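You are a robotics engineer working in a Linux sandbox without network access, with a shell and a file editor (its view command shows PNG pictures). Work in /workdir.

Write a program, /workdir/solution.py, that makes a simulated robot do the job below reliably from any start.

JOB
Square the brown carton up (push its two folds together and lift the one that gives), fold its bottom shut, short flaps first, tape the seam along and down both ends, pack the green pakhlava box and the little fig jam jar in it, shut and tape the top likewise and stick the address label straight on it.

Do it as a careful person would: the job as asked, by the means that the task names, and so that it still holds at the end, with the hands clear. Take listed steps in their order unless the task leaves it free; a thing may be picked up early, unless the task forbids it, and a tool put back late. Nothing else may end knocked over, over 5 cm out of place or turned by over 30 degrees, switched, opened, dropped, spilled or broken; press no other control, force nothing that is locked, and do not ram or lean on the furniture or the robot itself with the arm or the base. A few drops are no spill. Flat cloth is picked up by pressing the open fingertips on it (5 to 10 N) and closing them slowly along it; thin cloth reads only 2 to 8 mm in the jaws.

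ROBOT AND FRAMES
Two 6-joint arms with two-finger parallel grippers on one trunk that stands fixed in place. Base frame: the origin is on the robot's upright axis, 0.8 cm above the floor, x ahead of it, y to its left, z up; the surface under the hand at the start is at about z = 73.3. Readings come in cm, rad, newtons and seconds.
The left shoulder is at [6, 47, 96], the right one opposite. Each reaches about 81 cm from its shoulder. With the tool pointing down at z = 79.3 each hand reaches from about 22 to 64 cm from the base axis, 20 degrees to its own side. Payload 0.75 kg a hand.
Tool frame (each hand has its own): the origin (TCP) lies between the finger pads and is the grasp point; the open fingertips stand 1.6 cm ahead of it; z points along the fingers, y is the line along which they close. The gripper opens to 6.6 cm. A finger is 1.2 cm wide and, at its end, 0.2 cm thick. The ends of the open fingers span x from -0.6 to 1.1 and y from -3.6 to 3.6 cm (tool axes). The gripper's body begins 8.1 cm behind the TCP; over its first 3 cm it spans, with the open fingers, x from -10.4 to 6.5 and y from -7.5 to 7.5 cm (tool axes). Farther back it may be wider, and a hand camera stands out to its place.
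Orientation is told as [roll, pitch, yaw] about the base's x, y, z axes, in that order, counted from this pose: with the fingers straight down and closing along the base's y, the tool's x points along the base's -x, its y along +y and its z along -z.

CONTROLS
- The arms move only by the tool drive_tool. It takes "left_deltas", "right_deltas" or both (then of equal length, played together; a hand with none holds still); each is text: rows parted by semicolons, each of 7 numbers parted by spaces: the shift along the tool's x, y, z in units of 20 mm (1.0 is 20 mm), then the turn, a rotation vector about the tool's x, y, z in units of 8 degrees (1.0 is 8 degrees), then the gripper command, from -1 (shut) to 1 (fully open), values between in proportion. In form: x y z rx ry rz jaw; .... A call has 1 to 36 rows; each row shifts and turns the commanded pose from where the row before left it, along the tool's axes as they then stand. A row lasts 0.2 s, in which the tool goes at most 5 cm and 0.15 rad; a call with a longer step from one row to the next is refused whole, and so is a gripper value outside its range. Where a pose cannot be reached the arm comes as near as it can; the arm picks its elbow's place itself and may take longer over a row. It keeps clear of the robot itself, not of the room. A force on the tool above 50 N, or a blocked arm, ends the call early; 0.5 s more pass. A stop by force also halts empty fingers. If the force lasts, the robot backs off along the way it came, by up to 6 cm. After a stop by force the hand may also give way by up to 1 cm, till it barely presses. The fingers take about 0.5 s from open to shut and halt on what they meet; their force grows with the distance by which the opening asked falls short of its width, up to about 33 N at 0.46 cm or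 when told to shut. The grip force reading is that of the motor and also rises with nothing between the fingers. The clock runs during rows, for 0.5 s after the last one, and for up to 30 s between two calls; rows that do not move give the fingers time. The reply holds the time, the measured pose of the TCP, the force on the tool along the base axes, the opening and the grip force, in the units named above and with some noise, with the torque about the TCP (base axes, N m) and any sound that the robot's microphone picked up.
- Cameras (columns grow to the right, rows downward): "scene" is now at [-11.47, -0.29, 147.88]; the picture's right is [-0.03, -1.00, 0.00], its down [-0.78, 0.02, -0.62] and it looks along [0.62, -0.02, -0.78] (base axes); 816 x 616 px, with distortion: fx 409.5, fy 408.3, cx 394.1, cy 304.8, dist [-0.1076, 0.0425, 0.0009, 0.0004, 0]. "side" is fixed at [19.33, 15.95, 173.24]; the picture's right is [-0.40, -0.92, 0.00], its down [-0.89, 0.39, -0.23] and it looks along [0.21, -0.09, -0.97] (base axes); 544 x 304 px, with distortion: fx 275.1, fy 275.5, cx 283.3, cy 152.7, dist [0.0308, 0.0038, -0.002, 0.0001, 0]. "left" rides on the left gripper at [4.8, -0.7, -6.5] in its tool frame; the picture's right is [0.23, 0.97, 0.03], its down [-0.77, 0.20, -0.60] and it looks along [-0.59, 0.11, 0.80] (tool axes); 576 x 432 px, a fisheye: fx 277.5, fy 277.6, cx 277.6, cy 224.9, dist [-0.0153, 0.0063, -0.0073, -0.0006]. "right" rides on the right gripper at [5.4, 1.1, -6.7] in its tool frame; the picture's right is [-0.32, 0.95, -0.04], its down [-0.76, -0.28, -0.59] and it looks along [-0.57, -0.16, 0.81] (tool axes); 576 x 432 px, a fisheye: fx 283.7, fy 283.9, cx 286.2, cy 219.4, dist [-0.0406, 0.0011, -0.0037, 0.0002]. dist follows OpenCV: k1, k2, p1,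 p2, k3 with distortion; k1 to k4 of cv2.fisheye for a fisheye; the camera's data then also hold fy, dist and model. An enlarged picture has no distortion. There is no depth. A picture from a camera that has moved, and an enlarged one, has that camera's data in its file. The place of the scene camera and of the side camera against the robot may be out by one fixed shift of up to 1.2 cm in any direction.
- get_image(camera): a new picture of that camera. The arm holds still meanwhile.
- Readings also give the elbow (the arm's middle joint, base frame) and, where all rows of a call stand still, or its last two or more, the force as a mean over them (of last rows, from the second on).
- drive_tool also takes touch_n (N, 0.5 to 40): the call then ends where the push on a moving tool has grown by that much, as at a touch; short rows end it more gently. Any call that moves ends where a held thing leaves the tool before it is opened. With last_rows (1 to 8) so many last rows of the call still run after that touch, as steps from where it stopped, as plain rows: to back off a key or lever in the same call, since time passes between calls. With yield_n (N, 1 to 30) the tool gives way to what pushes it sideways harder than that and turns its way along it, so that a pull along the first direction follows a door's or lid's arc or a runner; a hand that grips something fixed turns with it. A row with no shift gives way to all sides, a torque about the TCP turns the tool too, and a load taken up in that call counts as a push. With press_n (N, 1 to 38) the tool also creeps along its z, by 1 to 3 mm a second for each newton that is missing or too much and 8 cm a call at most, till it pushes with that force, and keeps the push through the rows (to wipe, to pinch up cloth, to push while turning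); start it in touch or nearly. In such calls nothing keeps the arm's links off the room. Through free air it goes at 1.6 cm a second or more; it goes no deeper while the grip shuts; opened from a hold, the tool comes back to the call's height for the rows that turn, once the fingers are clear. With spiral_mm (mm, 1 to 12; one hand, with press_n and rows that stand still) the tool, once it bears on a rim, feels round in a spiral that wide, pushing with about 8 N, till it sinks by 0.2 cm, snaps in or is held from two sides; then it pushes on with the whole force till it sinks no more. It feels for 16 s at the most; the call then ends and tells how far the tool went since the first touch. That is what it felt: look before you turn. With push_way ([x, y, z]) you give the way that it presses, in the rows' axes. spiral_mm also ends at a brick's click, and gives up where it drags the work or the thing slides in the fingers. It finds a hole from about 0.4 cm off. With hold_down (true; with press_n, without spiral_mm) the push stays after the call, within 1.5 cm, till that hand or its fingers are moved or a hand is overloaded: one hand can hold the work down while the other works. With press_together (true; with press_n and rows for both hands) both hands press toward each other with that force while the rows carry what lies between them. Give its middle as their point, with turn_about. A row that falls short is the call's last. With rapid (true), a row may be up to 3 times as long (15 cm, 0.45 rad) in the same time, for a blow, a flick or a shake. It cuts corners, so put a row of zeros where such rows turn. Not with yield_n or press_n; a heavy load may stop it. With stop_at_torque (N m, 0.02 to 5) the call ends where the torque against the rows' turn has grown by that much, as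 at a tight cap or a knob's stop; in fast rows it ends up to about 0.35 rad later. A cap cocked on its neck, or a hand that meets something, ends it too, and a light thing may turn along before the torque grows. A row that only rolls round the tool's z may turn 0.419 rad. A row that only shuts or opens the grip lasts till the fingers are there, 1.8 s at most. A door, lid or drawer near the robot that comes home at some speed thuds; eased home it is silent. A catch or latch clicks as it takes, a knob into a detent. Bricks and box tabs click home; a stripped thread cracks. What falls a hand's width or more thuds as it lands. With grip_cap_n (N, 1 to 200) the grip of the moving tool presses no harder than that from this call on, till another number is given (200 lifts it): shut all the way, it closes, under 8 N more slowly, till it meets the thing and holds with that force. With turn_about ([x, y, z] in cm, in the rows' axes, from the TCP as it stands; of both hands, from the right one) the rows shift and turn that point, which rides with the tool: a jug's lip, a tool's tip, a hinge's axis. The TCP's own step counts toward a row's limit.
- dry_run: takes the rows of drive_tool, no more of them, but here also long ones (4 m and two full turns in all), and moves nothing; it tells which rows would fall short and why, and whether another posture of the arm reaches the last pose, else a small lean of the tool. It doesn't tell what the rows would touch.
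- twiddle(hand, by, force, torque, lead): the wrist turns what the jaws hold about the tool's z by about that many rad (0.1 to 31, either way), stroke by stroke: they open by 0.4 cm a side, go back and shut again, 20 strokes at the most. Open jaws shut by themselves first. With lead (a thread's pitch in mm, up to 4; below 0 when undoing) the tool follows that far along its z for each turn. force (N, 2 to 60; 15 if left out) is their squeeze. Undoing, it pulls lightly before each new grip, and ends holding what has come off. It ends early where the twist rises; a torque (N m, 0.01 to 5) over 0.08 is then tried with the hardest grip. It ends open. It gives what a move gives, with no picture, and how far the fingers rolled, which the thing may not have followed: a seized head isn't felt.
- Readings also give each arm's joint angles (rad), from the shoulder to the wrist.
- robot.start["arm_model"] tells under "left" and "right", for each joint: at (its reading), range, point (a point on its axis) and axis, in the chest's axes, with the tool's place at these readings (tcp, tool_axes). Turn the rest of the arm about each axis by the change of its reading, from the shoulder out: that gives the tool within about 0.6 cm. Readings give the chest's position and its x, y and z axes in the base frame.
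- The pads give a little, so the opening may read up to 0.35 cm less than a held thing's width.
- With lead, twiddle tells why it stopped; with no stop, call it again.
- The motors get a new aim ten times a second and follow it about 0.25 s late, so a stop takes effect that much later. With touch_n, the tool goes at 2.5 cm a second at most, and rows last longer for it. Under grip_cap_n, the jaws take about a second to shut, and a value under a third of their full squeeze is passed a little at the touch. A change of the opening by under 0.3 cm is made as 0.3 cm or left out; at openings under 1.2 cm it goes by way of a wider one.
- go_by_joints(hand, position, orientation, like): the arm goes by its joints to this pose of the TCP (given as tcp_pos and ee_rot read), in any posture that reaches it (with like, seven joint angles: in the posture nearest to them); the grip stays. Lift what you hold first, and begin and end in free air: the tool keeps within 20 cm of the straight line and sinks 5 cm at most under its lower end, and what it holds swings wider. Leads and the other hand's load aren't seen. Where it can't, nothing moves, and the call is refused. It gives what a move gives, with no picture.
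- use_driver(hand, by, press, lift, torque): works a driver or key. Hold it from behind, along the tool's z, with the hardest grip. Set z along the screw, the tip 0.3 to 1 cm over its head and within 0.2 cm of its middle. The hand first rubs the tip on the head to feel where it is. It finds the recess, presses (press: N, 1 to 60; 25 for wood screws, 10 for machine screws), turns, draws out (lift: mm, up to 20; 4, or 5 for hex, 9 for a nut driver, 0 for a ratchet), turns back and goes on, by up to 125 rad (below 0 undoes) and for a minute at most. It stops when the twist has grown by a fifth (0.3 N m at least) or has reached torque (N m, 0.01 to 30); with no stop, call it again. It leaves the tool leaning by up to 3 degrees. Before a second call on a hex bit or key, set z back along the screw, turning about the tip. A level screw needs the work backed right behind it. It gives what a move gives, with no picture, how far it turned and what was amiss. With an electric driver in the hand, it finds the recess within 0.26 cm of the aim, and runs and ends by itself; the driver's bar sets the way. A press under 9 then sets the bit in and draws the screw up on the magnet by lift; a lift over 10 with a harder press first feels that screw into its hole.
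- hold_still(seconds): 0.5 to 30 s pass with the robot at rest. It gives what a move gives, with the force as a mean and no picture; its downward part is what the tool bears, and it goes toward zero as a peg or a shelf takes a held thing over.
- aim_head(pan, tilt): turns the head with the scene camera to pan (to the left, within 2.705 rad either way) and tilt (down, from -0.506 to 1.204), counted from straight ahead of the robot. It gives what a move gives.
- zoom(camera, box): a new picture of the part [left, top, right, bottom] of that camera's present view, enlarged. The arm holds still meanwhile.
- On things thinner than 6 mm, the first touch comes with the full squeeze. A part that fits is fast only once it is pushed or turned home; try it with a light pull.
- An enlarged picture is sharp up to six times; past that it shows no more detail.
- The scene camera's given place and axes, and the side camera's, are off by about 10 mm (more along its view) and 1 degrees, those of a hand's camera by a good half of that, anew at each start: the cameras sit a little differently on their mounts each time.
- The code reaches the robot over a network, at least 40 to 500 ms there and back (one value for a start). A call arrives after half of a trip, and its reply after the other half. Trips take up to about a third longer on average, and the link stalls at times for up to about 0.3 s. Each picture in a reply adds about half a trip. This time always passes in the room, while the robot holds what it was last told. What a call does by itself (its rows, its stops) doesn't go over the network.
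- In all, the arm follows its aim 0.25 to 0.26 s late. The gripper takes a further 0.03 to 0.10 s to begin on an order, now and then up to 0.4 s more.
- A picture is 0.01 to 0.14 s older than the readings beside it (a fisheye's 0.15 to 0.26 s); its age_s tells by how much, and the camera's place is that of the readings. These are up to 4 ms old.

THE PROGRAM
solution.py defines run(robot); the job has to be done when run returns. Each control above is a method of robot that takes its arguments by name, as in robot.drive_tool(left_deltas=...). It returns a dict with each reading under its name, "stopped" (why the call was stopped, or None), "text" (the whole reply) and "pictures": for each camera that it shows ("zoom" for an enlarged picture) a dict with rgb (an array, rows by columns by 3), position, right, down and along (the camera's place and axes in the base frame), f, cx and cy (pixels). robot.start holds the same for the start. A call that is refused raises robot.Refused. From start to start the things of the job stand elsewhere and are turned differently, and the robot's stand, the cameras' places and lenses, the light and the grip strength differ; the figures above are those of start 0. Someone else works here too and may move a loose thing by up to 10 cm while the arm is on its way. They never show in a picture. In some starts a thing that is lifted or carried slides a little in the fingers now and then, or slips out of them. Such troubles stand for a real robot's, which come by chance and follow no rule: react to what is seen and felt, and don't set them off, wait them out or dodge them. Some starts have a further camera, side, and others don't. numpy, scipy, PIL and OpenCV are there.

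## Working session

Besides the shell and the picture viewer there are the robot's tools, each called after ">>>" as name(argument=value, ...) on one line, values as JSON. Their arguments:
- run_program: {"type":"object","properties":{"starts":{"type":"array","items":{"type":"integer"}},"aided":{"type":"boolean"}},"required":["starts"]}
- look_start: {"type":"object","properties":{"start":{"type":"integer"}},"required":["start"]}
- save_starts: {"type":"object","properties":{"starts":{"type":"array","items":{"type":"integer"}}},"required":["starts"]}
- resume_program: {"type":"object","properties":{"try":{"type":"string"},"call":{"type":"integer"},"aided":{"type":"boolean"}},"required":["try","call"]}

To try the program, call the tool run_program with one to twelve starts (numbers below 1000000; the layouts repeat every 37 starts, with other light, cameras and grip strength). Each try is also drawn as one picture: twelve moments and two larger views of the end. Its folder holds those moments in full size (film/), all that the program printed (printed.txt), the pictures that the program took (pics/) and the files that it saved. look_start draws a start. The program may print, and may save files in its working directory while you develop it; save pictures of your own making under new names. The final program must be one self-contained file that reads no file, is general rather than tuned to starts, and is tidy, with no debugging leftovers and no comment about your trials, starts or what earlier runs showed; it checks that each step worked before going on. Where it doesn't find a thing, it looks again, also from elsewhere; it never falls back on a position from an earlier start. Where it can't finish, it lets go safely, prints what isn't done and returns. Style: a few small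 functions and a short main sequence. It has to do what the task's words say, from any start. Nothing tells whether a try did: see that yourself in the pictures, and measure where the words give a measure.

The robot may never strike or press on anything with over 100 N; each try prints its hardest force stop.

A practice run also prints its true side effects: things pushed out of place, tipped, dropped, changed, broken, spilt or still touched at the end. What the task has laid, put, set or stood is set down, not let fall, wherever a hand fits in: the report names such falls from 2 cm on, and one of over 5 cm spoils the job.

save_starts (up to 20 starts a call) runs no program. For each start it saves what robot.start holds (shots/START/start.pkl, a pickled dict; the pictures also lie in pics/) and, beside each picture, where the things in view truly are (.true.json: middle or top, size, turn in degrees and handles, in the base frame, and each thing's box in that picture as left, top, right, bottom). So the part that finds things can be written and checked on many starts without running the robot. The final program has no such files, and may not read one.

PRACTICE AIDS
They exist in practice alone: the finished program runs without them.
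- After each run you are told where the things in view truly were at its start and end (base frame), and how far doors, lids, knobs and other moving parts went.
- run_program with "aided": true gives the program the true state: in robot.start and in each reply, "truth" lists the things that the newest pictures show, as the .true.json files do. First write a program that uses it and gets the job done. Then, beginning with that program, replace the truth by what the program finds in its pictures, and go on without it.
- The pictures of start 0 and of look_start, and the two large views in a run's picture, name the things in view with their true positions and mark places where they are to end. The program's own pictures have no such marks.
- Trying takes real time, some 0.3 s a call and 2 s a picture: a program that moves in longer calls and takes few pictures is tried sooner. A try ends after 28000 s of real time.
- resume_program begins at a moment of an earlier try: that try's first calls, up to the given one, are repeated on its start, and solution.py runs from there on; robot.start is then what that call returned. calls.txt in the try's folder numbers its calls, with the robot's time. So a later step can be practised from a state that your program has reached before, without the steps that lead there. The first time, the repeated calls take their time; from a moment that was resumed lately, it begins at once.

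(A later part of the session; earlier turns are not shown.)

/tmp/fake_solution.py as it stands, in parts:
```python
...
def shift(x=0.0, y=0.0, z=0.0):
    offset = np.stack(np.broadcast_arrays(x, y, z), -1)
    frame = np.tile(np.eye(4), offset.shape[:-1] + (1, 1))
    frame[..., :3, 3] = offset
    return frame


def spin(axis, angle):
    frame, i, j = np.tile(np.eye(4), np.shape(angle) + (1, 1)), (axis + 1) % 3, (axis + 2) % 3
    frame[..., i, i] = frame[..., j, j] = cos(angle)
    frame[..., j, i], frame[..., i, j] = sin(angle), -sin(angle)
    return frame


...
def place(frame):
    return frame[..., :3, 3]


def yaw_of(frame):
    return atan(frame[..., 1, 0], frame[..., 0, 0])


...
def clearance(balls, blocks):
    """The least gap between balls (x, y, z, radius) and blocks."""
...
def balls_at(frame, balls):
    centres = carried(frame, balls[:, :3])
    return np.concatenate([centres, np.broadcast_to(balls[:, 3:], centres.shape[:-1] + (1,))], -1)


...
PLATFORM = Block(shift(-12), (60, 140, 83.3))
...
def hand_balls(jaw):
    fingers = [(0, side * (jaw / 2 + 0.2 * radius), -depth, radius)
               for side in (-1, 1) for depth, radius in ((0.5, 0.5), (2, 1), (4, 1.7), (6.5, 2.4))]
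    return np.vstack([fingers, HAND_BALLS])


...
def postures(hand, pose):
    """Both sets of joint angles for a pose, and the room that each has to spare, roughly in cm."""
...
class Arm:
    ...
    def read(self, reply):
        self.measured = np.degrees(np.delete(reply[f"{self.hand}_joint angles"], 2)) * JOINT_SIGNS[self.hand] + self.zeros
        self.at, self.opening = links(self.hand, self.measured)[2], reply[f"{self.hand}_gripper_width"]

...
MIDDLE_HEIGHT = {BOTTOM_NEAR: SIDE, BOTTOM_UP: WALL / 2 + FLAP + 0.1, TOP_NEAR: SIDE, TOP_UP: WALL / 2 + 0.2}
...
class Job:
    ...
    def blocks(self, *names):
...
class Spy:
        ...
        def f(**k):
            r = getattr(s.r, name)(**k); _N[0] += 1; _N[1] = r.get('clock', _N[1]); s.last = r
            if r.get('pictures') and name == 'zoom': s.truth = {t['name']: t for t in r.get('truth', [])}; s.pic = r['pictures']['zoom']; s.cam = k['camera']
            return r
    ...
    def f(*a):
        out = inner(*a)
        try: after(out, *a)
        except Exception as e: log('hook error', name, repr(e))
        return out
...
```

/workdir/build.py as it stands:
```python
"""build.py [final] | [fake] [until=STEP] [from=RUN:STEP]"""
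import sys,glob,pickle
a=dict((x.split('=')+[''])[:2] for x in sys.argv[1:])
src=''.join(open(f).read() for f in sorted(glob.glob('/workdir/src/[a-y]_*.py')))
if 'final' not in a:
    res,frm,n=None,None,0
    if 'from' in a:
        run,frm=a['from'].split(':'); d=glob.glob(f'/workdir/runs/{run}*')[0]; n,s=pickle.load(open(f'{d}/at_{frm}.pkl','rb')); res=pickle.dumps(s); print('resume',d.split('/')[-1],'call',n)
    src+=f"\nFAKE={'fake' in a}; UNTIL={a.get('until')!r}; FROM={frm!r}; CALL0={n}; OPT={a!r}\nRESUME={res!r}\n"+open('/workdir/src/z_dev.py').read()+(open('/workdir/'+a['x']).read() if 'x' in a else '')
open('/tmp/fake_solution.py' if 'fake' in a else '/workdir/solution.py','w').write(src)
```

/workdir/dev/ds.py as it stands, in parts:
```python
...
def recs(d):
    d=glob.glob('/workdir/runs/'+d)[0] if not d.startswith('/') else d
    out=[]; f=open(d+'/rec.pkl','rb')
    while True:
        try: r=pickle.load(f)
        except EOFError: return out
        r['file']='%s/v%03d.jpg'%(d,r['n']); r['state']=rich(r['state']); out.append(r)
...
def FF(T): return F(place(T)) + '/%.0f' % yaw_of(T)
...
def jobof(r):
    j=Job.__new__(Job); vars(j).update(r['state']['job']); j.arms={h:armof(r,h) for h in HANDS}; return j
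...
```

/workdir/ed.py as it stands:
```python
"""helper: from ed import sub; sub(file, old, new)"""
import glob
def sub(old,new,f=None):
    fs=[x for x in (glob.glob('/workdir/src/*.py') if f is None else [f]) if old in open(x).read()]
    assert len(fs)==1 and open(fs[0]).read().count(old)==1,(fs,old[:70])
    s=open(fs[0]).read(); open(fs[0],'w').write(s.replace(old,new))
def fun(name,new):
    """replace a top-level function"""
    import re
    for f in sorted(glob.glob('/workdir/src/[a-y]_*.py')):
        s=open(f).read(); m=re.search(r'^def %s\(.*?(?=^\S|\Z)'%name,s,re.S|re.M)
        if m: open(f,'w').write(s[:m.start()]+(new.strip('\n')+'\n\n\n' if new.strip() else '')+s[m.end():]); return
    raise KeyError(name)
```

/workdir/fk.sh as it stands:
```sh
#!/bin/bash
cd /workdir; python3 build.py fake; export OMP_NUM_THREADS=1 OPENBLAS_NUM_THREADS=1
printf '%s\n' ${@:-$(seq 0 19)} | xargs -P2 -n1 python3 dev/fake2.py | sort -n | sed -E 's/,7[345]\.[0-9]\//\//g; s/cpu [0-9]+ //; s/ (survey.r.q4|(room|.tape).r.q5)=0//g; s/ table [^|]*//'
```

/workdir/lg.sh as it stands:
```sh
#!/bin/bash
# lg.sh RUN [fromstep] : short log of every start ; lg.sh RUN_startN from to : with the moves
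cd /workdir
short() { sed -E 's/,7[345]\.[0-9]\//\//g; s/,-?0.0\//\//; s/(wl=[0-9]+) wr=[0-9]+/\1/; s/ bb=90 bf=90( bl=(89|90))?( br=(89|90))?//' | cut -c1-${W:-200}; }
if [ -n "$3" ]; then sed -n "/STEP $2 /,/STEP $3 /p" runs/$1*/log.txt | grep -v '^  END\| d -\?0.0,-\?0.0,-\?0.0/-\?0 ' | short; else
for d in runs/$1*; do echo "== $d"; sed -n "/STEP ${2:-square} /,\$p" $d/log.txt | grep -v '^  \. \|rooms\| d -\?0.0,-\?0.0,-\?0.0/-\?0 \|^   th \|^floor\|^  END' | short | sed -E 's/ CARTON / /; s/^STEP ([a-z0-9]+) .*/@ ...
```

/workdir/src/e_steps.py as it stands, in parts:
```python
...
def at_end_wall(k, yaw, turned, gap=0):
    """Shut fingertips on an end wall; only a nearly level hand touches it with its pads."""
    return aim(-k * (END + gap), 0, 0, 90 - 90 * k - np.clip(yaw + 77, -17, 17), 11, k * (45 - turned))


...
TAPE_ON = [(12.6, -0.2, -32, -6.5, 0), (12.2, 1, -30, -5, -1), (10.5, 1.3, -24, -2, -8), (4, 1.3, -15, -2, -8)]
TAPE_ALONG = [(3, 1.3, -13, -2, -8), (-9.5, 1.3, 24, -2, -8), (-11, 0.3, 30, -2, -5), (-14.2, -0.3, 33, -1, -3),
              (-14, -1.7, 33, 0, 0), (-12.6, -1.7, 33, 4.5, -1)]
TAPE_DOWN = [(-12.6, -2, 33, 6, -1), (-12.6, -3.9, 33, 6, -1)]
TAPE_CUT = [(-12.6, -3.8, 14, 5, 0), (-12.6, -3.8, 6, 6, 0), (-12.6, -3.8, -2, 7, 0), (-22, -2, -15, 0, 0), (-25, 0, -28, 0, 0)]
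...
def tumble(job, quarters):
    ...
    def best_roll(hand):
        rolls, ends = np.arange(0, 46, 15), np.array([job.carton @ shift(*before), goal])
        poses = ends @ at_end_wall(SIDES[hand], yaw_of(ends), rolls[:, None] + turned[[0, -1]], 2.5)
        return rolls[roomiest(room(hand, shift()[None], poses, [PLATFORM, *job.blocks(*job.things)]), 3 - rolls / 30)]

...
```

View /workdir/m.png

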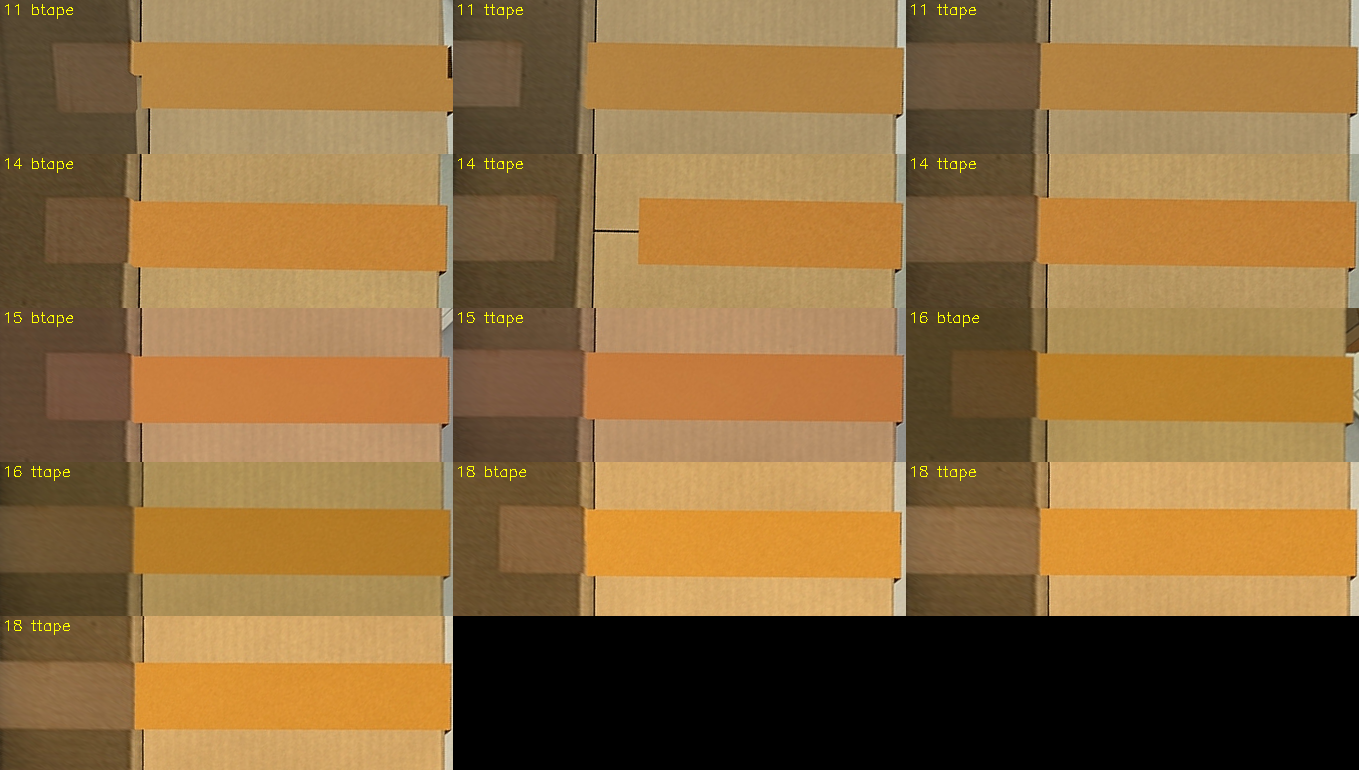

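```bash
cd /workdir && cp -r src src_087 && cat > /tmp/e.py <<'E'
from ed import *
sub("""(-11, 0.3, 30, -2, -5), (-14.2, -0.3, 33, -1, -3),
              (-14, -1.7, 33, 0, 0), (-12.6, -1.7, 33, 4.5, -1)]
TAPE_DOWN = [(-12.6, -2, 33, 6, -1), (-12.6, -3.9, 33, 6, -1)]""","""(-11, 0.3, 30, -2, -5), (-14.2, -0.3, 37, -1, -3),
              (-14, -1.7, 42, 0, 0), (-12.6, -1.7, 43, 4.5, -1)]
TAPE_DOWN = [(-12.6, -2, 43, 6, -1), (-12.6, -3.9, 43, 6, -1)]""")
E
PYTHONPATH=. python3 /tmp/e.py && ./fk.sh 0 1 8 11 14 16 18 19 2>&1 | cut -c1-170; W=150 ./lg.sh 087_start16 t3 slide | head -24;  W=150 ./lg.sh 087_start16 box back | grep -v "^  \. [0-9]* travel"
```

```text
0 work 43.0,-14.0/-59 pack 35.8,-2.0/-59 edge 31.5,-5.0/0| DONE 343 t=742 ready.r.q4=0 btape.l.q2=0 ttape.r.q1=0 ttape.r.body=-0.2 label.both.gap=-2.9
1 work 43.0,-14.0/-59 pack 36.8,-3.7/-59 edge 31.5,-5.0/0| DONE 336 t=714 ready.r.q4=0 btape.l.q2=0 t2.l.littl=0 t3.l.littl=0 ttape.r.body=0 ttape.r.q1=0 label.both.gap=-
8 work 43.0,-14.0/-59 pack 35.8,-2.0/-59 edge 27.1,-5.0/0| DONE 337 t=738 ready.r.q4=0 btape.l.q2=0 back.l.q3=0 ttape.r.q1=0 label.both.gap=-2.9
11 work 43.0,-14.0/-59 pack 35.8,-2.0/-59 edge 31.5,-5.0/0| DONE 336 t=706 ready.r.q4=0 survey.l.q2=0 square.l.q1=0 btape.l.q2=0 ttape.r.q3=0 ttape.r.q1=0 ttape.r.body=-0
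14 work 40.0,-14.0/-56 pack 33.3,-4.1/-56 edge 27.3,-5.0/0| DONE 326 t=698 ready.r.q4=0 ttape.r.body=0.2 label.both.gap=-2.9
16 work 37.0,-12.0/-53 pack 32.2,-5.6/-53 edge 24.1,-5.0/0| DONE 337 t=723 ready.r.q4=0 square.l.q1=0 label.both.gap=-2.9
18 work 43.0,-14.0/-59 pack 35.8,-2.0/-59 edge 28.6,-5.0/0| DONE 343 t=745 ready.r.q4=0 btape.l.q2=0 ttape.r.body=0.1 ttape.r.q1=0 label.both.gap=-2.9
19 work 43.0,-14.0/-59 pack 35.8,-2.0/-59 edge 24.5,-5.0/0| DONE 344 t=762 ready.r.q4=0 btape.r.q3=0 btape.l.q2=0 jar.l.q3=0 ttape.r.q3=0 ttape.r.q1=0 ttape.r.body=-0.2 l
STEP t3 198 t=516
  rooms best_roll 0 0.6,3.0
  rooms best_roll 0 3.4,3.0
  199 SEE carton s q1.45 38.5,-10.3/-54 d 0.0,0.0/-1 v 90 err -0.5,-0.2/-0.2 wl=90
  . 200 travel:395 l e=-0.1,0.0,0.1 r0 F=-3,5,2 w0.0 r e=-0.1,-0.0,-0.1 r0 F=9,0,-6 w0.0
  201 SEE carton s q1.49 38.5,-10.3/-54 d -0.0,-0.0/1 v 90 err -0.5,-0.2/0.3 wl=90
  . 202 tumble:1127 l e=0.0,0.0,0.0 r0 F=-2,4,4 w0.0 r e=0.0,0.0,0.0 r0 F=-9,-1,4 w0.0 left hand out of reach, approached as far as the arm can: row 3
RETRY a pose was out of reach
  . 203 rise:963 l e=-0.0,-0.2,-0.1 r0 F=1,-4,-7 w0.0
  . 204 rise:963 r e=0.1,0.1,0.0 r0 F=-2,0,-5 w0.0
  205 SEE carton s q0.95 34.3,-12.6/-55 d -0.6,-4.7/-1 v 90 err -4.7,-2.5/-0.8 wl=90
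  206 SEE carton s q1.49 38.5,-10.3/-54 d 0.0,0.0/-1 v 90 err -0.5,-0.2/-0.2 wl=90
  rooms best_roll 0 0.8,3.0
  rooms best_roll 0 3.6,3.0
  . 208 travel:395 l e=-0.1,0.0,0.0 r0 F=-2,5,3 w0.0 r e=-0.0,0.2,0.1 r1 F=10,0,-6 w0.0
  . 209 settle:417 l e=-0.1,0.1,-0.3 r0 F=1,-1,3 w0.0
  . 210 settle:419 l e=-0.2,0.1,-0.4 r1 F=-2,3,0 w0.0
  . 211 settle:417 r e=-0.2,0.2,-0.3 r1 F=3,-0,2 w0.0
  . 212 settle:419 r e=-0.1,0.1,-0.1 r0 F=9,-0,-6 w0.0
  . 214 tumble:1127 l e=-0.0,-0.1,-0.1 r0 F=-1,4,5 w0.0 r e=0.0,0.0,-0.1 r0 F=-7,-2,4 w0.0
  . 215 tumble:1128 l e=0.1,0.0,0.2 r0 F=-9,16,7 w0.0 r e=-0.0,-0.1,-0.0 r0 F=15,-8,-7 w0.0
  . 216 tumble:1131 l e=0.2,0.1,0.1 r0 F=-10,15,4 w0.0 r e=-0.2,-0.2,-0.1 r0 F=0,-11,2 w0.0
  . 217 tumble:1132 l e=0.3,-0.1,1.0 r1 F=-10,19,11 w0.0 r e=0.1,-0.3,0.7 r1 F=-1,-12,11 w0.0
  . 218 tumble:1133 l e=-0.0,0.1,-0.2 r0 F=2,-4,-7 w0.0 r e=-0.1,-0.0,-0.0 r0 F=10,1,-5 w0.0
STEP box 237 t=617
  rooms to_item 2 7.9,6.2,6.0,4.6,5.4,3.5
  240 SEE box s q1.49 39.8,24.0/-19 d 0.8,3.0/3 v 100,100 err -1.9,-2.3/-2.2 
  rooms to_item 2 6.8,5.9,5.8,5.4,5.2,3.6
  242 SEE box s q1.15 43.6,29.1/-16 d 1.9,6.0/3 v 100,100 err -0.4,-0.2/-0.3 
  rooms to_item 2 7.7,7.2,6.5,4.6,5.1,3.7
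  . 245 take_item:1347 l e=0.1,-0.0,0.1 r0 F=3,-1,-0 w6.6
  . 246 grip:424 l e=-0.0,0.1,0.0 r0 F=3,-2,-0 w5.0
  . 247 rise:963 l e=0.0,0.1,-0.3 r0 F=1,-1,-9 w5.0
  248 SEE carton s q1.68 32.5,-6.0/-56 d 0.1,-0.1/-3 v 90 err -0.4,-0.1/-0.3 tb=-17 tf=-18 wl=90
  250 SEE carton s q1.33 32.5,-6.0/-56 d -0.0,0.1/0 v 90 err -0.4,-0.1/-0.3 tb=-17 tf=-18 wl=90
  . 251 put_in:1361 l e=0.0,0.1,-0.0 r0 F=-0,-1,3 w5.0
  . 252 grip:424 l e=-0.0,0.1,-0.4 r0 F=2,-3,2 w6.6
  . 253 put_in:1364 l e=0.2,0.1,-0.1 r0 F=2,-3,-5 w6.6
  255 SEE carton s q1.68 32.6,-6.1/-56 d 0.1,-0.0/-0 v 90 err -0.4,-0.2/-0.4 br=89 tb=-17 tf=-18 wl=90
  PACKED True
STEP jar 256 t=661
  257 SEE jar s q0.92 35.7,7.7/0 d 0.3,0.2/0 v 100,100 err -0.7,-0.2/-79.0 
  259 SEE jar s q0.82 35.7,7.8/0 d 0.3,0.4/0 v 100,100 err -0.7,-0.1/-79.0 
  261 SEE jar l q1.38 35.7,7.4/0 d 0.3,-0.0/0 v 100,100 err -0.7,-0.5/-79.0 
  rooms to_item 16 0.2,0.2,-0.4,-1.3,-1.3,0.7
  263 SEE jar s q0.75 35.8,7.7/0 d 0.0,0.3/0 v 100,100 err -0.6,-0.2/-79.0 
  264 SEE jar l q1.07 35.4,7.4/0 d -0.3,0.0/0 v 100,100 err -1.0,-0.5/-79.0 
  . 265 take_item:1347 l e=0.2,0.2,-0.1 r0 F=8,-6,-4 w6.6
  . 266 grip:424 l e=0.1,0.2,-0.1 r0 F=7,-7,0 w4.5
  . 267 rise:963 l e=0.4,0.2,-0.2 r0 F=2,-1,-7 w4.5
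  268 SEE carton s q1.67 32.3,-6.1/-55 d -0.1,-0.2/1 v 90 err -0.4,-0.1/-0.1 tb=-17 tf=-16 wl=90
  . 271 put_in:1361 l e=0.1,0.1,0.0 r0 F=1,-1,3 w4.5
  . 272 grip:424 l e=0.1,0.1,-0.2 r0 F=1,-2,2 w6.6
  . 273 put_in:1364 l e=0.1,0.1,0.0 r0 F=1,-2,-5 w6.6
  PACKED True
STEP back 276 t=706
```

```bash
cd /workdir && cat > /tmp/t.py <<'E'
exec(open('/workdir/dev/ds.py').read())
r=[r for r in recs('087_start16') if r['n']==201][0]; j=jobof(r); c=r['result'][1]
before=place(shift(z=MIDDLE_HEIGHT[3]) @ spin(X, -270) @ shift(z=2.45))
for gap,dz in((3,5),(2.33,1.67),(2,0),(0,0)):
    P=c@shift(*before)@shift(z=dz)@at_end_wall(1,yaw_of(c),0,gap); q,room_=postures(LEFT,P); b=balls_at(P,hand_balls(0))
    cl=[clearance(b[i:i+1],[PLATFORM]) for i in range(len(b))]
    print(place(P),q[1],room_,np.argmin(cl),min(cl),b[np.argmin(cl)])
print(r['state']['arms']['left']['zeros'],r['state']['arms']['left']['measured'])
E
python3 /tmp/t.py; python3 - <<'E'
import pickle
s=pickle.load(open('/workdir/shots/0/start.pkl','rb'))
import numpy as np
m=s['arm_model']['left']
print([np.degrees(j['range']).round(1).tolist() for j in (m['joints'] if 'joints' in m else m) if isinstance(j,dict)])
E
```

```text
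[27.98 -0.11 87.93] [-61.6   27.58 129.1   10.74 -56.02  40.69] [-1.63 15.26] 14 1.9478193401272599 [20.69  8.7  85.12  1.3 ]
[28.38 -0.65 84.6 ] [-61.43  34.59 126.4   10.44 -60.26  41.55] [-1.78 13.7 ] 8 0.6655747468311659 [19.97  7.51 83.04  1.3 ]
[28.57 -0.92 82.93] [-61.35  38.07 124.78  10.35 -62.09  41.91] [-1.83 11.97] 8 0.8611406865832449 [20.16  7.25 81.37  1.3 ]
[29.76 -2.53 82.93] [-60.9   39.34 120.39  11.18 -59.06  41.08] [-1.41 11.33] 8 2.0463888062927724 [21.35  5.64 81.37  1.3 ]
[ 0.21 -0.01  0.07 -1.1   0.45 -0.14] [-61.1   27.27 129.27  12.08 -55.76  39.96]
[]
```

```bash
cd /workdir && cat > /tmp/t.py <<'E'
exec(open('/workdir/dev/ds.py').read())
r=[r for r in recs('087_start16') if r['n']==201][0]; j=jobof(r); c=r['result'][1]
before=place(shift(z=MIDDLE_HEIGHT[3]) @ spin(X, -270) @ shift(z=2.45)); after=place(shift(z=MIDDLE_HEIGHT[4]) @ spin(X, -360) @ shift(z=2.45))
goal=j.work_spot@shift(z=after[2]-1)
for roll in range(-45,46,15):
    o=[]
    for f,t in((c@shift(*before),0),(goal,90)):
        P=f@at_end_wall(1,yaw_of(f),t+roll,2.5); b=balls_at(P,hand_balls(0)); o+=[clearance(b,[PLATFORM]),clearance(b,j.blocks(*j.things)),b[:,2].min()-j.table]
    print(roll,np.array(o))
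print({k:FF(v.frame) for k,v in j.things.items()})
E
python3 /tmp/t.py; grep "rooms choose" runs/087*/log.txt
```

```text
-45 [-0.67  4.66  3.72  0.11  2.46  3.62]
-30 [1.46 3.85 3.78 0.77 1.79 3.79]
-15 [1.52 3.58 4.24 1.13 1.75 4.28]
0 [0.56 3.95 5.09 1.15 2.05 3.89]
15 [-0.04  4.82  5.48  1.15  3.08  3.04]
30 [0.08 5.   4.99 1.12 4.37 2.58]
45 [0.18 3.66 4.82 1.08 3.67 2.52]
{'green pakhlava box': '37.9,21.5,75.0/-22', 'little fig jam jar': '35.4,7.4,75.0/0', 'address label': '51.1,14.4,82.5/-97', 'red tape gun': '37.7,-67.4,75.0/64'}
runs/087_start11/log.txt:  rooms choose_spots 2830 5.3,2.3,2.2,4.9,3.3,7.9,3.0,7.1,3.5,1.1,6.5,2.6,4.5,6.9,4.7,3.0,2.2
runs/087_start14/log.txt:  rooms choose_spots 3285 3.8,3.1,5.0,3.8,2.8,7.4,6.5,6.3,3.7,3.0,2.7,3.3,5.1,16.6,3.5,3.7,2.8
runs/087_start15/log.txt:  rooms choose_spots 3285 6.7,5.1,5.7,4.5,3.1,7.7,6.6,6.7,3.5,1.3,4.7,2.6,3.2,14.4,3.5,3.7,2.8
runs/087_start16/log.txt:  rooms choose_spots 3180 7.5,6.3,6.8,5.3,4.4,9.1,9.1,7.8,5.4,3.0,0.6,3.0,5.6,16.7,1.0,4.3,2.1
runs/087_start18/log.txt:  rooms choose_spots 3285 5.3,4.7,5.5,4.3,3.0,7.6,6.6,6.6,3.7,1.7,4.8,3.0,4.3,16.7,3.5,3.7,2.8
```

```bash
cd /workdir && cat > /tmp/e.py <<'E'
from ed import *
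sub("""(-14.2, -0.3, 37, -1, -3),
              (-14, -1.7, 42, 0, 0), (-12.6, -1.7, 43, 4.5, -1)]
TAPE_DOWN = [(-12.6, -2, 43, 6, -1), (-12.6, -3.9, 43, 6, -1)]""","""(-14.2, -0.3, 35, -1, -3),
              (-14, -1.7, 38, 0, 0), (-12.6, -1.7, 40, 4.5, -1)]
TAPE_DOWN = [(-12.6, -2, 40, 6, -1), (-12.6, -3.7, 39, 6, -1)]""")
sub("np.arange(0, 46, 15), np.array([job.carton","np.arange(-15, 46, 15), np.array([job.carton")
sub("3 - rolls / 30)","3 - abs(rolls) / 30)")
E
PYTHONPATH=. python3 /tmp/e.py && ./fk.sh 2>&1 | sed 's/ ready.r.q4=0//; s/ label.both.*//; s/ edge [^|]*//; s/ pack [^|]*//' | cut -c1-170; python3 build.py
```

```text
0 work 43.0,-14.0/-59| DONE 343 t=740 btape.l.q2=0 ttape.r.q1=0
1 work 43.0,-14.0/-59| DONE 336 t=712 btape.l.q2=0 t3.l.littl=-0.1
2 work 41.5,-12.0/-56| DONE 345 t=756
3 work 40.0,-12.0/-56| DONE 338 t=727
4 work 43.0,-14.0/-59| DONE 333 t=721 btape.l.q2=0 jar.l.addre=0.1 ttape.r.q1=0
5 work 40.0,-12.0/-56| DONE 338 t=723 jar.l.q3=0
6 work 43.0,-14.0/-59| DONE 332 t=720 btape.l.q2=0 ttape.r.q1=0
7 work 43.0,-14.0/-59| DONE 337 t=726 btape.l.q2=0 ttape.r.q3=0 ttape.r.q1=0
8 work 40.0,-10.0/-53| DONE 337 t=726 bshort.r.q2=0 blong.r.q2=0
9 work 43.0,-14.0/-59| DONE 337 t=717 btape.l.q2=0 ttape.r.q1=0
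10 work 40.0,-12.0/-56| DONE 341 t=738 box.l.littl=0.2
11 work 43.0,-14.0/-59| DONE 336 t=704 survey.l.q2=0 square.l.q1=0 btape.l.q2=0 ttape.r.q3=0 ttape.r.q1=0
12 work 40.0,-12.0/-56| DONE 337 t=720 btape.r.q3=0 jar.l.q3=0 ttape.r.q3=0
13 work 41.5,-12.0/-56| DONE 345 t=745 square.l.q1=0
14 work 40.0,-14.0/-56| DONE 326 t=696
15 work 43.0,-14.0/-59| DONE 337 t=728 btape.l.q2=0 ttape.r.q1=0
16 work 37.0,-12.0/-53| DONE 337 t=720 square.l.q1=0
17 work 40.0,-12.0/-56| DONE 336 t=711
18 work 40.0,-12.0/-56| DONE 332 t=713 ttape.r.q1=0
19 work 43.0,-14.0/-59| DONE 344 t=760 btape.r.q3=0 btape.l.q2=0 jar.l.q3=0 ttape.r.q3=0 ttape.r.q1=0
```

>>> run_program(starts=[0,1,6,9,19,17], aided=true)

```text
start 0: the program ran to its end; ended at 1075 s after 373 calls; force stops 0; side effects: none; picture: runs/088_start0/film.png
truly, at the start (base frame, cm): brown carton middle [44.0, -7.0, 73.4], turned -80.0 degrees; green pakhlava box middle [37.1, 32.1, 75.0], turned 0.0 degrees; brown carton inside top [39.6, -7.8, 81.1], turned -80.0 degrees; little fig jam jar middle [39.6, 20.7, 75.6], turned -108.0 degrees; address label middle [54.5, 27.6, 80.8], turned -91.0 degrees; label feeder middle [57.1, 27.6, 77.0], turned -91.0 degrees; brown carton left bottom flap middle [35.0, -5.0, 74.1], turned to 0.0 degrees (shut 90.0, open 0.0); brown carton front bottom flap middle [35.2, -8.6, 73.4], turned to 0.0 degrees (shut 90.0, open 0.0); brown carton left wall middle [43.4, -3.6, 74.1], turned to 2.0 degrees (shut 90.0, open 0.0); brown carton back bottom flap middle [37.8, -23.3, 74.3], turned to 0.0 degrees (shut 90.0, open 0.0); brown carton back wall middle [46.6, -21.8, 74.3], turned to 178.0 degrees (shut 90.0, open 0.0); brown carton left top flap middle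 [51.8, -2.1, 74.1], turned to 0.0 degrees (shut 90.0, open 0.0); brown carton front top flap middle [52.7, -5.5, 73.4], turned to 0.0 degrees (shut 90.0, open 0.0); brown carton back top flap middle [55.3, -20.3, 74.3], turned to 0.0 degrees (shut 90.0, open 0.0); red tape gun middle [48.4, -41.6, 76.1], turned 11.0 degrees
truly, at the end (base frame, cm): brown carton middle [48.3, -7.7, 78.5], turned -54.0 degrees; green pakhlava box middle [40.0, -9.1, 75.7], turned -55.0 degrees; brown carton inside top [42.1, -12.2, 74.0], turned -54.0 degrees; little fig jam jar middle [46.3, -17.8, 76.3], turned -133.0 degrees; address label middle [43.9, -11.0, 83.8], turned -145.0 degrees; brown carton right top flap middle [46.4, -18.3, 83.2], turned to 90.0 degrees (shut 90.0, open 0.0); red tape gun middle [48.5, -41.6, 76.1], turned 11.0 degrees; brown carton back top flap middle [39.0, -14.6, 83.5], turned to 90.2 degrees (shut 90.0, open 0.0); brown carton right wall middle [48.6, -21.4, 78.5], turned to 89.4 degrees (shut 90.0, open 0.0); label feeder middle [57.0, 27.6, 77.0], turned -91.0 degrees; brown carton back wall middle [35.9, -16.8, 78.5], turned to 90.6 degrees (shut 90.0, open 0.0); brown carton front top flap middle [45.2, -9.9, 83.5], turned to 90.3 degrees (shut 90.0, open 0.0); brown carton left top flap middle [37.9, -6.2, 83.2], turned to 90.0 degrees (shut 90.0, open 0.0); brown carton back bottom flap middle [39.0, -14.6, 73.4], turned to 90.0 degrees (shut 90.0, open 0.0); brown carton front bottom flap middle [45.2, -9.9, 73.4], turned to 90.0 degrees (shut 90.0, open 0.0); brown carton left wall middle [35.6, -3.2, 78.5], turned to 89.4 degrees (shut 90.0, open 0.0)
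truly, parts that move: brown carton left bottom flap turns from 90 (shut) to 0 (open) degrees: 0 at the start, 0 to 113.8 on the way, 89.7 at the end; brown carton front bottom flap turns from 90 (shut) to 0 (open) degrees: 0 at the start, 0 to 90.3 on the way, 90 at the end; brown carton left wall turns from 90 (shut) to 0 (open) degrees: 2 at the start, 2 to 135 on the way, 89.4 at the end; brown carton back bottom flap turns from 90 (shut) to 0 (open) degrees: 0 at the start, -1 to 90.3 on the way, 90 at the end; brown carton back wall turns from 90 (shut) to 0 (open) degrees: 178 at the start, 45 to 178 on the way, 90.6 at the end; brown carton left top flap turns from 90 (shut) to 0 (open) degrees: 0 at the start, 0 to 116.9 on the way, 90 at the end; brown carton front top flap turns from 90 (shut) to 0 (open) degrees: 0 at the start, -38.5 to 90.3 on the way, 90.3 at the end; brown carton back top flap turns from 90 (shut) to 0 (open) degrees: 0 at the start, -31.5 to 90.3 on the way, 90.2 at the end

start 1: the program ran to its end; ended at 1284 s after 498 calls; force stops 0; side effects: none; picture: runs/088_start1/film.png
truly, at the start (base frame, cm): brown carton middle [42.8, -10.7, 73.9], turned -57.0 degrees; green pakhlava box middle [35.9, 30.3, 75.5], turned 13.0 degrees; brown carton inside top [39.1, -13.1, 81.6], turned -57.0 degrees; little fig jam jar middle [33.2, 11.1, 76.3], turned -67.0 degrees; address label middle [51.0, 21.1, 81.3], turned -85.0 degrees; brown carton left bottom flap middle [33.8, -12.4, 74.6], turned to 0.0 degrees (shut 90.0, open 0.0); brown carton front bottom flap middle [35.4, -15.6, 73.9], turned to 0.0 degrees (shut 90.0, open 0.0); brown carton left wall middle [40.9, -7.7, 74.6], turned to 2.0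 degrees (shut 90.0, open 0.0); brown carton left top flap middle [48.0, -3.1, 74.6], turned to 0.0 degrees (shut 90.0, open 0.0); brown carton front top flap middle [50.2, -5.8, 73.9], turned to 0.0 degrees (shut 90.0, open 0.0); brown carton back bottom flap middle [43.6, -28.1, 74.8], turned to 0.0 degrees (shut 90.0, open 0.0); brown carton back wall middle [51.1, -23.2, 74.8], turned to 178.0 degrees (shut 90.0, open 0.0); brown carton back top flap middle [58.5, -18.3, 74.8], turned to 0.0 degrees (shut 90.0, open 0.0); label feeder middle [53.6, 21.4, 77.5], turned -85.0 degrees
truly, at the end (base frame, cm): brown carton middle [45.2, -12.9, 79.0], turned -54.0 degrees; green pakhlava box middle [36.9, -13.9, 76.2], turned -54.0 degrees; brown carton inside top [38.9, -17.4, 74.5], turned -54.0 degrees; little fig jam jar middle [43.1, -23.0, 77.0], turned -62.0 degrees; address label middle [41.8, -15.4, 84.3], turned -138.0 degrees; brown carton right top flap middle [43.2, -23.4, 83.7], turned to 90.0 degrees (shut 90.0, open 0.0); brown carton back top flap middle [35.8, -19.7, 84.0], turned to 90.3 degrees (shut 90.0, open 0.0); brown carton right wall middle [45.4, -26.5, 79.0], turned to 89.7 degrees (shut 90.0, open 0.0); brown carton front top flap middle [42.1, -15.1, 84.0], turned to 90.3 degrees (shut 90.0, open 0.0); label feeder middle [53.6, 21.4, 77.5], turned -85.0 degrees; brown carton back wall middle [32.7, -21.9, 79.0], turned to 90.3 degrees (shut 90.0, open 0.0); red tape gun middle [55.4, -45.5, 76.6], turned -23.0 degrees; brown carton left top flap middle [34.7, -11.4, 83.7], turned to 90.0 degrees (shut 90.0, open 0.0); brown carton back bottom flap middle [35.8, -19.7, 73.9], turned to 90.0 degrees (shut 90.0, open 0.0); brown carton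 front bottom flap middle [42.1, -15.1, 73.9], turned to 90.0 degrees (shut 90.0, open 0.0); brown carton left wall middle [32.4, -8.3, 79.0], turned to 89.7 degrees (shut 90.0, open 0.0)
truly, parts that move: brown carton left bottom flap turns from 90 (shut) to 0 (open) degrees: 0 at the start, 0 to 113.9 on the way, 89.7 at the end; brown carton front bottom flap turns from 90 (shut) to 0 (open) degrees: 0 at the start, -0.2 to 90.3 on the way, 90 at the end; brown carton left wall turns from 90 (shut) to 0 (open) degrees: 2 at the start, 2 to 135 on the way, 89.7 at the end; brown carton left top flap turns from 90 (shut) to 0 (open) degrees: 0 at the start, 0 to 116.1 on the way, 90 at the end; brown carton front top flap turns from 90 (shut) to 0 (open) degrees: 0 at the start, -47.1 to 90.3 on the way, 90.3 at the end; brown carton back bottom flap turns from 90 (shut) to 0 (open) degrees: 0 at the start, -0.1 to 90.3 on the way, 90 at the end; brown carton back wall turns from 90 (shut) to 0 (open) degrees: 178 at the start, 45 to 178 on the way, 90.3 at the end; brown carton back top flap turns from 90 (shut) to 0 (open) degrees: 0 at the start, -30.7 to 90.3 on the way, 90.3 at the end

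start 6: the program ran to its end; ended at 1160 s after 448 calls; force stops 0; side effects: none; picture: runs/088_start6/film.png
truly, at the start (base frame, cm): brown carton middle [49.3, -5.6, 73.4], turned -79.0 degrees; green pakhlava box middle [35.5, 30.1, 74.9], turned 38.0 degrees; brown carton inside top [44.9, -6.4, 81.1], turned -79.0 degrees; little fig jam jar middle [38.2, 18.6, 75.6], turned -108.0 degrees; address label middle [54.5, 25.2, 80.8], turned -97.0 degrees; brown carton left bottom flap middle [40.3, -3.8, 74.1], turned to 0.0 degrees (shut 90.0, open 0.0); brown carton front bottom flap middle [40.6, -7.3, 73.4], turned to 0.0 degrees (shut 90.0, open 0.0); label feeder middle [57.1, 24.9, 77.0], turned -97.0 degrees; brown carton back bottom flap middle [43.5, -22.0, 74.3], turned to 0.0 degrees (shut 90.0, open 0.0); brown carton left wall middle [48.7, -2.1, 74.1], turned to 2.0 degrees (shut 90.0, open 0.0); brown carton back wall middle [52.2, -20.3, 74.3], turned to 178.0 degrees (shut 90.0, open 0.0); brown carton left top flap middle [57.0, -0.5, 74.1], turned to 0.0 degrees (shut 90.0, open 0.0); brown carton front top flap middle [58.0, -3.9, 73.4], turned to 0.0 degrees (shut 90.0, open 0.0)
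truly, at the end (base frame, cm): brown carton middle [49.3, -10.0, 78.5], turned -56.0 degrees; green pakhlava box middle [41.3, -11.9, 75.6], turned -56.0 degrees; brown carton inside top [43.0, -14.4, 74.0], turned -56.0 degrees; little fig jam jar middle [46.9, -20.0, 76.3], turned -119.0 degrees; address label middle [43.4, -12.5, 84.0], turned -135.0 degrees; brown carton right top flap middle [47.1, -20.5, 83.2], turned to 90.0 degrees (shut 90.0, open 0.0); brown carton back top flap middle [39.8, -16.6, 83.7], turned to 87.6 degrees (shut 90.0, open 0.0); brown carton right wall middle [49.2, -23.6, 78.5], turned to 89.9 degrees (shut 90.0, open 0.0); label feeder middle [57.0, 25.0, 77.0], turned -97.0 degrees; brown carton back wall middle [36.6, -18.7, 78.5], turned to 90.1 degrees (shut 90.0, open 0.0); brown carton front top flap middle [46.1, -12.2, 83.5], turned to 90.3 degrees (shut 90.0, open 0.0); red tape gun middle [60.2, -45.3, 76.1], turned 16.0 degrees; brown carton left top flap middle [38.8, -8.3, 83.2], turned to 90.0 degrees (shut 90.0, open 0.0); brown carton back bottom flap middle [39.8, -16.6, 73.4], turned to 90.0 degrees (shut 90.0, open 0.0); brown carton front bottom flap middle [46.1, -12.2, 73.4], turned to 90.0 degrees (shut 90.0, open 0.0); brown carton left wall middle [36.6, -5.1, 78.5], turned to 89.9 degrees (shut 90.0, open 0.0)
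truly, parts that move: brown carton left bottom flap turns from 90 (shut) to 0 (open) degrees: 0 at the start, 0 to 115.2 on the way, 89.7 at the end; brown carton front bottom flap turns from 90 (shut) to 0 (open) degrees: 0 at the start, 0 to 90.3 on the way, 90 at the end; brown carton back bottom flap turns from 90 (shut) to 0 (open) degrees: 0 at the start, -0.7 to 90.3 on the way, 90 at the end; brown carton left wall turns from 90 (shut) to 0 (open) degrees: 2 at the start, 2 to 135 on the way, 89.9 at the end; brown carton back wall turns from 90 (shut) to 0 (open) degrees: 178 at the start, 45 to 178 on the way, 90.1 at the end; brown carton left top flap turns from 90 (shut) to 0 (open) degrees: 0 at the start, 0 to 114.4 on the way, 90 at the end; brown carton front top flap turns from 90 (shut) to 0 (open) degrees: 0 at the start, -33 to 90.6 on the way, 90.3 at the end; brown carton back top flap turns from 90 (shut) to 0 (open) degrees: 0 at the start, -36.5 to 90.3 on the way, 87.6 at the end

start 9: the program ran to its end; ended at 941 s after 363 calls; force stops 0; side effects: none; picture: runs/088_start9/film.png
truly, at the start (base frame, cm): brown carton middle [42.7, -6.4, 73.5], turned -105.0 degrees; green pakhlava box middle [35.9, 32.4, 75.0], turned 25.0 degrees; brown carton inside top [38.4, -5.2, 81.2], turned -105.0 degrees; little fig jam jar middle [33.4, 21.2, 75.8], turned -84.0 degrees; address label middle [49.7, 30.7, 80.8], turned -91.0 degrees; label feeder middle [52.3, 30.7, 77.1], turned -91.0 degrees; brown carton left bottom flap middle [35.4, -0.8, 74.1], turned to 0.0 degrees (shut 90.0, open 0.0); brown carton front bottom flap middle [34.1, -4.1, 73.5], turned to 0.0 degrees (shut 90.0, open 0.0); brown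 carton back bottom flap middle [30.3, -18.6, 74.4], turned to 0.0 degrees (shut 90.0, open 0.0); brown carton left wall middle [43.6, -3.0, 74.1], turned to 2.0 degrees (shut 90.0, open 0.0); brown carton back wall middle [38.8, -20.8, 74.4], turned to 178.0 degrees (shut 90.0, open 0.0); brown carton left top flap middle [51.8, -5.2, 74.1], turned to 0.0 degrees (shut 90.0, open 0.0); brown carton front top flap middle [51.3, -8.7, 73.5], turned to 0.0 degrees (shut 90.0, open 0.0); brown carton back top flap middle [47.4, -23.1, 74.4], turned to 0.0 degrees (shut 90.0, open 0.0)
truly, at the end (base frame, cm): brown carton middle [49.2, -7.7, 78.6], turned -57.0 degrees; green pakhlava box middle [41.3, -8.8, 75.7], turned -56.0 degrees; brown carton inside top [42.8, -11.9, 74.1], turned -57.0 degrees; little fig jam jar middle [46.9, -17.6, 76.5], turned -20.0 degrees; address label middle [45.9, -10.8, 83.9], turned -145.0 degrees; label feeder middle [52.3, 30.7, 77.1], turned -91.0 degrees; brown carton right top flap middle [46.8, -18.1, 83.2], turned to 90.0 degrees (shut 90.0, open 0.0); red tape gun middle [47.6, -42.8, 76.2], turned -18.0 degrees; brown carton back top flap middle [39.6, -14.1, 83.6], turned to 90.3 degrees (shut 90.0, open 0.0); brown carton right wall middle [48.9, -21.3, 78.6], turned to 89.8 degrees (shut 90.0, open 0.0); brown carton back wall middle [36.4, -16.2, 78.6], turned to 90.2 degrees (shut 90.0, open 0.0); brown carton front top flap middle [46.0, -9.8, 83.6], turned to 90.3 degrees (shut 90.0, open 0.0); brown carton left top flap middle [38.7, -5.8, 83.2], turned to 90.0 degrees (shut 90.0, open 0.0); brown carton back bottom flap middle [39.6, -14.1, 73.5], turned to 90.0 degrees (shut 90.0, open 0.0); brown carton left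 wall middle [36.6, -2.6, 78.6], turned to 89.8 degrees (shut 90.0, open 0.0); brown carton front bottom flap middle [46.0, -9.8, 73.5], turned to 90.0 degrees (shut 90.0, open 0.0)
truly, parts that move: brown carton left bottom flap turns from 90 (shut) to 0 (open) degrees: 0 at the start, 0 to 118.8 on the way, 89.7 at the end; brown carton front bottom flap turns from 90 (shut) to 0 (open) degrees: 0 at the start, -0.8 to 90.3 on the way, 90 at the end; brown carton back bottom flap turns from 90 (shut) to 0 (open) degrees: 0 at the start, -1.1 to 90.3 on the way, 90 at the end; brown carton left wall turns from 90 (shut) to 0 (open) degrees: 2 at the start, 2 to 135 on the way, 89.8 at the end; brown carton back wall turns from 90 (shut) to 0 (open) degrees: 178 at the start, 45 to 178 on the way, 90.2 at the end; brown carton left top flap turns from 90 (shut) to 0 (open) degrees: 0 at the start, 0 to 115.7 on the way, 90 at the end; brown carton front top flap turns from 90 (shut) to 0 (open) degrees: 0 at the start, -36.2 to 90.3 on the way, 90.3 at the end; brown carton back top flap turns from 90 (shut) to 0 (open) degrees: 0 at the start, -35.5 to 90.3 on the way, 90.3 at the end

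start 19: the program ran to its end; ended at 1189 s after 462 calls; force stops 0; side effects: none; picture: runs/088_start19/film.png
truly, at the start (base frame, cm): brown carton middle [35.8, -1.9, 73.4], turned -77.0 degrees; green pakhlava box middle [32.8, 35.6, 74.9], turned -9.0 degrees; brown carton inside top [31.4, -2.9, 81.1], turned -77.0 degrees; little fig jam jar middle [37.6, 24.9, 75.8], turned -67.0 degrees; address label middle [49.4, 33.5, 80.7], turned -84.0 degrees; brown carton left bottom flap middle [26.7, -0.4, 74.1], turned to 0.0 degrees (shut 90.0, open 0.0); brown carton front bottom flap middle [27.1, -3.9, 73.4], turned to 0.0 degrees (shut 90.0, open 0.0); brown carton left wall middle [35.0, 1.5, 74.1], turned to 2.0 degrees (shut 90.0, open 0.0); brown carton left top flap middle [43.3, 3.5, 74.1], turned to 0.0 degrees (shut 90.0, open 0.0); brown carton back bottom flap middle [30.5, -18.5, 74.3], turned to 0.0 degrees (shut 90.0, open 0.0); brown carton front top flap middle [44.4, 0.1, 73.4], turned to 0.0 degrees (shut 90.0, open 0.0); brown carton back wall middle [39.2, -16.5, 74.3], turned to 178.0 degrees (shut 90.0, open 0.0); label feeder middle [51.9, 33.7, 77.0], turned -84.0 degrees; brown carton back top flap middle [47.8, -14.5, 74.3], turned to 0.0 degrees (shut 90.0, open 0.0)
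truly, at the end (base frame, cm): brown carton middle [49.5, -10.9, 78.5], turned -56.0 degrees; green pakhlava box middle [41.3, -12.5, 75.6], turned -56.0 degrees; brown carton inside top [43.2, -15.2, 74.0], turned -56.0 degrees; little fig jam jar middle [46.8, -20.4, 76.5], turned -68.0 degrees; address label middle [46.1, -13.1, 83.8], turned -143.0 degrees; brown carton right top flap middle [47.3, -21.3, 83.1], turned to 90.0 degrees (shut 90.0, open 0.0); brown carton back top flap middle [40.0, -17.4, 83.5], turned to 90.2 degrees (shut 90.0, open 0.0); red tape gun middle [45.7, -35.8, 76.1], turned -3.0 degrees; label feeder middle [51.9, 33.7, 77.0], turned -84.0 degrees; brown carton right wall middle [49.5, -24.4, 78.5], turned to 89.9 degrees (shut 90.0, open 0.0); brown carton back wall middle [36.8, -19.6, 78.5], turned to 90.1 degrees (shut 90.0, open 0.0); brown carton front top flap middle [46.3, -13.0, 83.5], turned to 90.3 degrees (shut 90.0, open 0.0); brown carton left top flap middle [39.0, -9.1, 83.1], turned to 90.0 degrees (shut 90.0, open 0.0); brown carton back bottom flap middle [40.0, -17.4, 73.4], turned to 90.0 degrees (shut 90.0, open 0.0); brown carton front bottom flap middle [46.3, -13.0, 73.4], turned to 90.0 degrees (shut 90.0, open 0.0); brown carton left wall middle [36.8, -6.0, 78.5], turned to 89.9 degrees (shut 90.0, open 0.0)
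truly, parts that move: brown carton left bottom flap turns from 90 (shut) to 0 (open) degrees: 0 at the start, 0 to 115.3 on the way, 89.7 at the end; brown carton front bottom flap turns from 90 (shut) to 0 (open) degrees: 0 at the start, -1.4 to 90.3 on the way, 90 at the end; brown carton left wall turns from 90 (shut) to 0 (open) degrees: 2 at the start, 2 to 135 on the way, 89.9 at the end; brown carton left top flap turns from 90 (shut) to 0 (open) degrees: 0 at the start, 0 to 115.5 on the way, 90 at the end; brown carton back bottom flap turns from 90 (shut) to 0 (open) degrees: 0 at the start, -0.2 to 90.3 on the way, 90 at the end; brown carton front top flap turns from 90 (shut) to 0 (open) degrees: 0 at the start, -37.2 to 90.3 on the way, 90.3 at the end; brown carton back wall turns from 90 (shut) to 0 (open) degrees: 178 at the start, 45 to 178 on the way, 90.1 at the end; brown carton back top flap turns from 90 (shut) to 0 (open) degrees: 0 at the start, -33.2 to 90.3 on the way, 90.2 at the end

start 17: the program ran to its end; ended at 1173 s after 421 calls; force stops 0; side effects: none; picture: runs/088_start17/film.png
truly, at the start (base frame, cm): brown carton middle [39.0, -4.5, 74.1], turned -88.0 degrees; green pakhlava box middle [32.2, 34.6, 75.5], turned -3.0 degrees; brown carton inside top [34.5, -4.6, 81.7], turned -88.0 degrees; little fig jam jar middle [34.0, 21.6, 76.3], turned -75.0 degrees; address label middle [49.1, 27.2, 81.4], turned -91.0 degrees; brown carton left bottom flap middle [30.4, -1.3, 74.7], turned to 0.0 degrees (shut 90.0, open 0.0); brown carton front bottom flap middle [30.1, -4.8, 74.1], turned to 0.0 degrees (shut 90.0, open 0.0); brown carton left wall middle [38.9, -1.0, 74.7], turned to 2.0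 degrees (shut 90.0, open 0.0); label feeder middle [51.7, 27.2, 77.6], turned -91.0 degrees; brown carton back bottom flap middle [30.7, -19.8, 75.0], turned to 0.0 degrees (shut 90.0, open 0.0); brown carton left top flap middle [47.4, -0.6, 74.7], turned to 0.0 degrees (shut 90.0, open 0.0); brown carton back wall middle [39.6, -19.5, 75.0], turned to 178.0 degrees (shut 90.0, open 0.0); brown carton front top flap middle [47.9, -4.1, 74.1], turned to 0.0 degrees (shut 90.0, open 0.0); brown carton back top flap middle [48.4, -19.1, 75.0], turned to 0.0 degrees (shut 90.0, open 0.0)
truly, at the end (base frame, cm): brown carton middle [47.5, -7.5, 79.1], turned -50.0 degrees; green pakhlava box middle [39.8, -10.0, 76.2], turned -50.0 degrees; brown carton inside top [41.7, -12.5, 74.7], turned -50.0 degrees; little fig jam jar middle [46.2, -17.7, 77.0], turned -81.0 degrees; address label middle [44.2, -10.2, 84.4], turned -137.0 degrees; red tape gun middle [44.7, -41.3, 76.8], turned -34.0 degrees; label feeder middle [51.7, 27.2, 77.6], turned -91.0 degrees; brown carton right top flap middle [46.4, -18.1, 83.8], turned to 90.0 degrees (shut 90.0, open 0.0); brown carton back top flap middle [38.8, -15.0, 84.2], turned to 90.3 degrees (shut 90.0, open 0.0); brown carton right wall middle [48.9, -21.0, 79.1], turned to 89.8 degrees (shut 90.0, open 0.0); brown carton back wall middle [35.8, -17.5, 79.1], turned to 90.2 degrees (shut 90.0, open 0.0); brown carton front top flap middle [44.6, -10.0, 84.2], turned to 90.3 degrees (shut 90.0, open 0.0); brown carton left top flap middle [36.9, -6.9, 83.8], turned to 90.0 degrees (shut 90.0, open 0.0); brown carton back bottom flap middle [38.8, -15.0, 74.1], turned to 90.0 degrees (shut 90.0, open 0.0); brown carton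 front bottom flap middle [44.6, -10.0, 74.1], turned to 90.0 degrees (shut 90.0, open 0.0); brown carton left wall middle [34.5, -4.0, 79.1], turned to 89.8 degrees (shut 90.0, open 0.0)
truly, parts that move: brown carton left bottom flap turns from 90 (shut) to 0 (open) degrees: 0 at the start, 0 to 114.6 on the way, 89.7 at the end; brown carton front bottom flap turns from 90 (shut) to 0 (open) degrees: 0 at the start, 0 to 90.3 on the way, 90 at the end; brown carton left wall turns from 90 (shut) to 0 (open) degrees: 2 at the start, 2 to 135 on the way, 89.8 at the end; brown carton back bottom flap turns from 90 (shut) to 0 (open) degrees: 0 at the start, -0.7 to 90.3 on the way, 90 at the end; brown carton left top flap turns from 90 (shut) to 0 (open) degrees: 0 at the start, 0 to 114.4 on the way, 90 at the end; brown carton back wall turns from 90 (shut) to 0 (open) degrees: 178 at the start, 45 to 178 on the way, 90.2 at the end; brown carton front top flap turns from 90 (shut) to 0 (open) degrees: 0 at the start, -43.7 to 90.3 on the way, 90.3 at the end; brown carton back top flap turns from 90 (shut) to 0 (open) degrees: 0 at the start, -33 to 90.3 on the way, 90.3 at the end
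```

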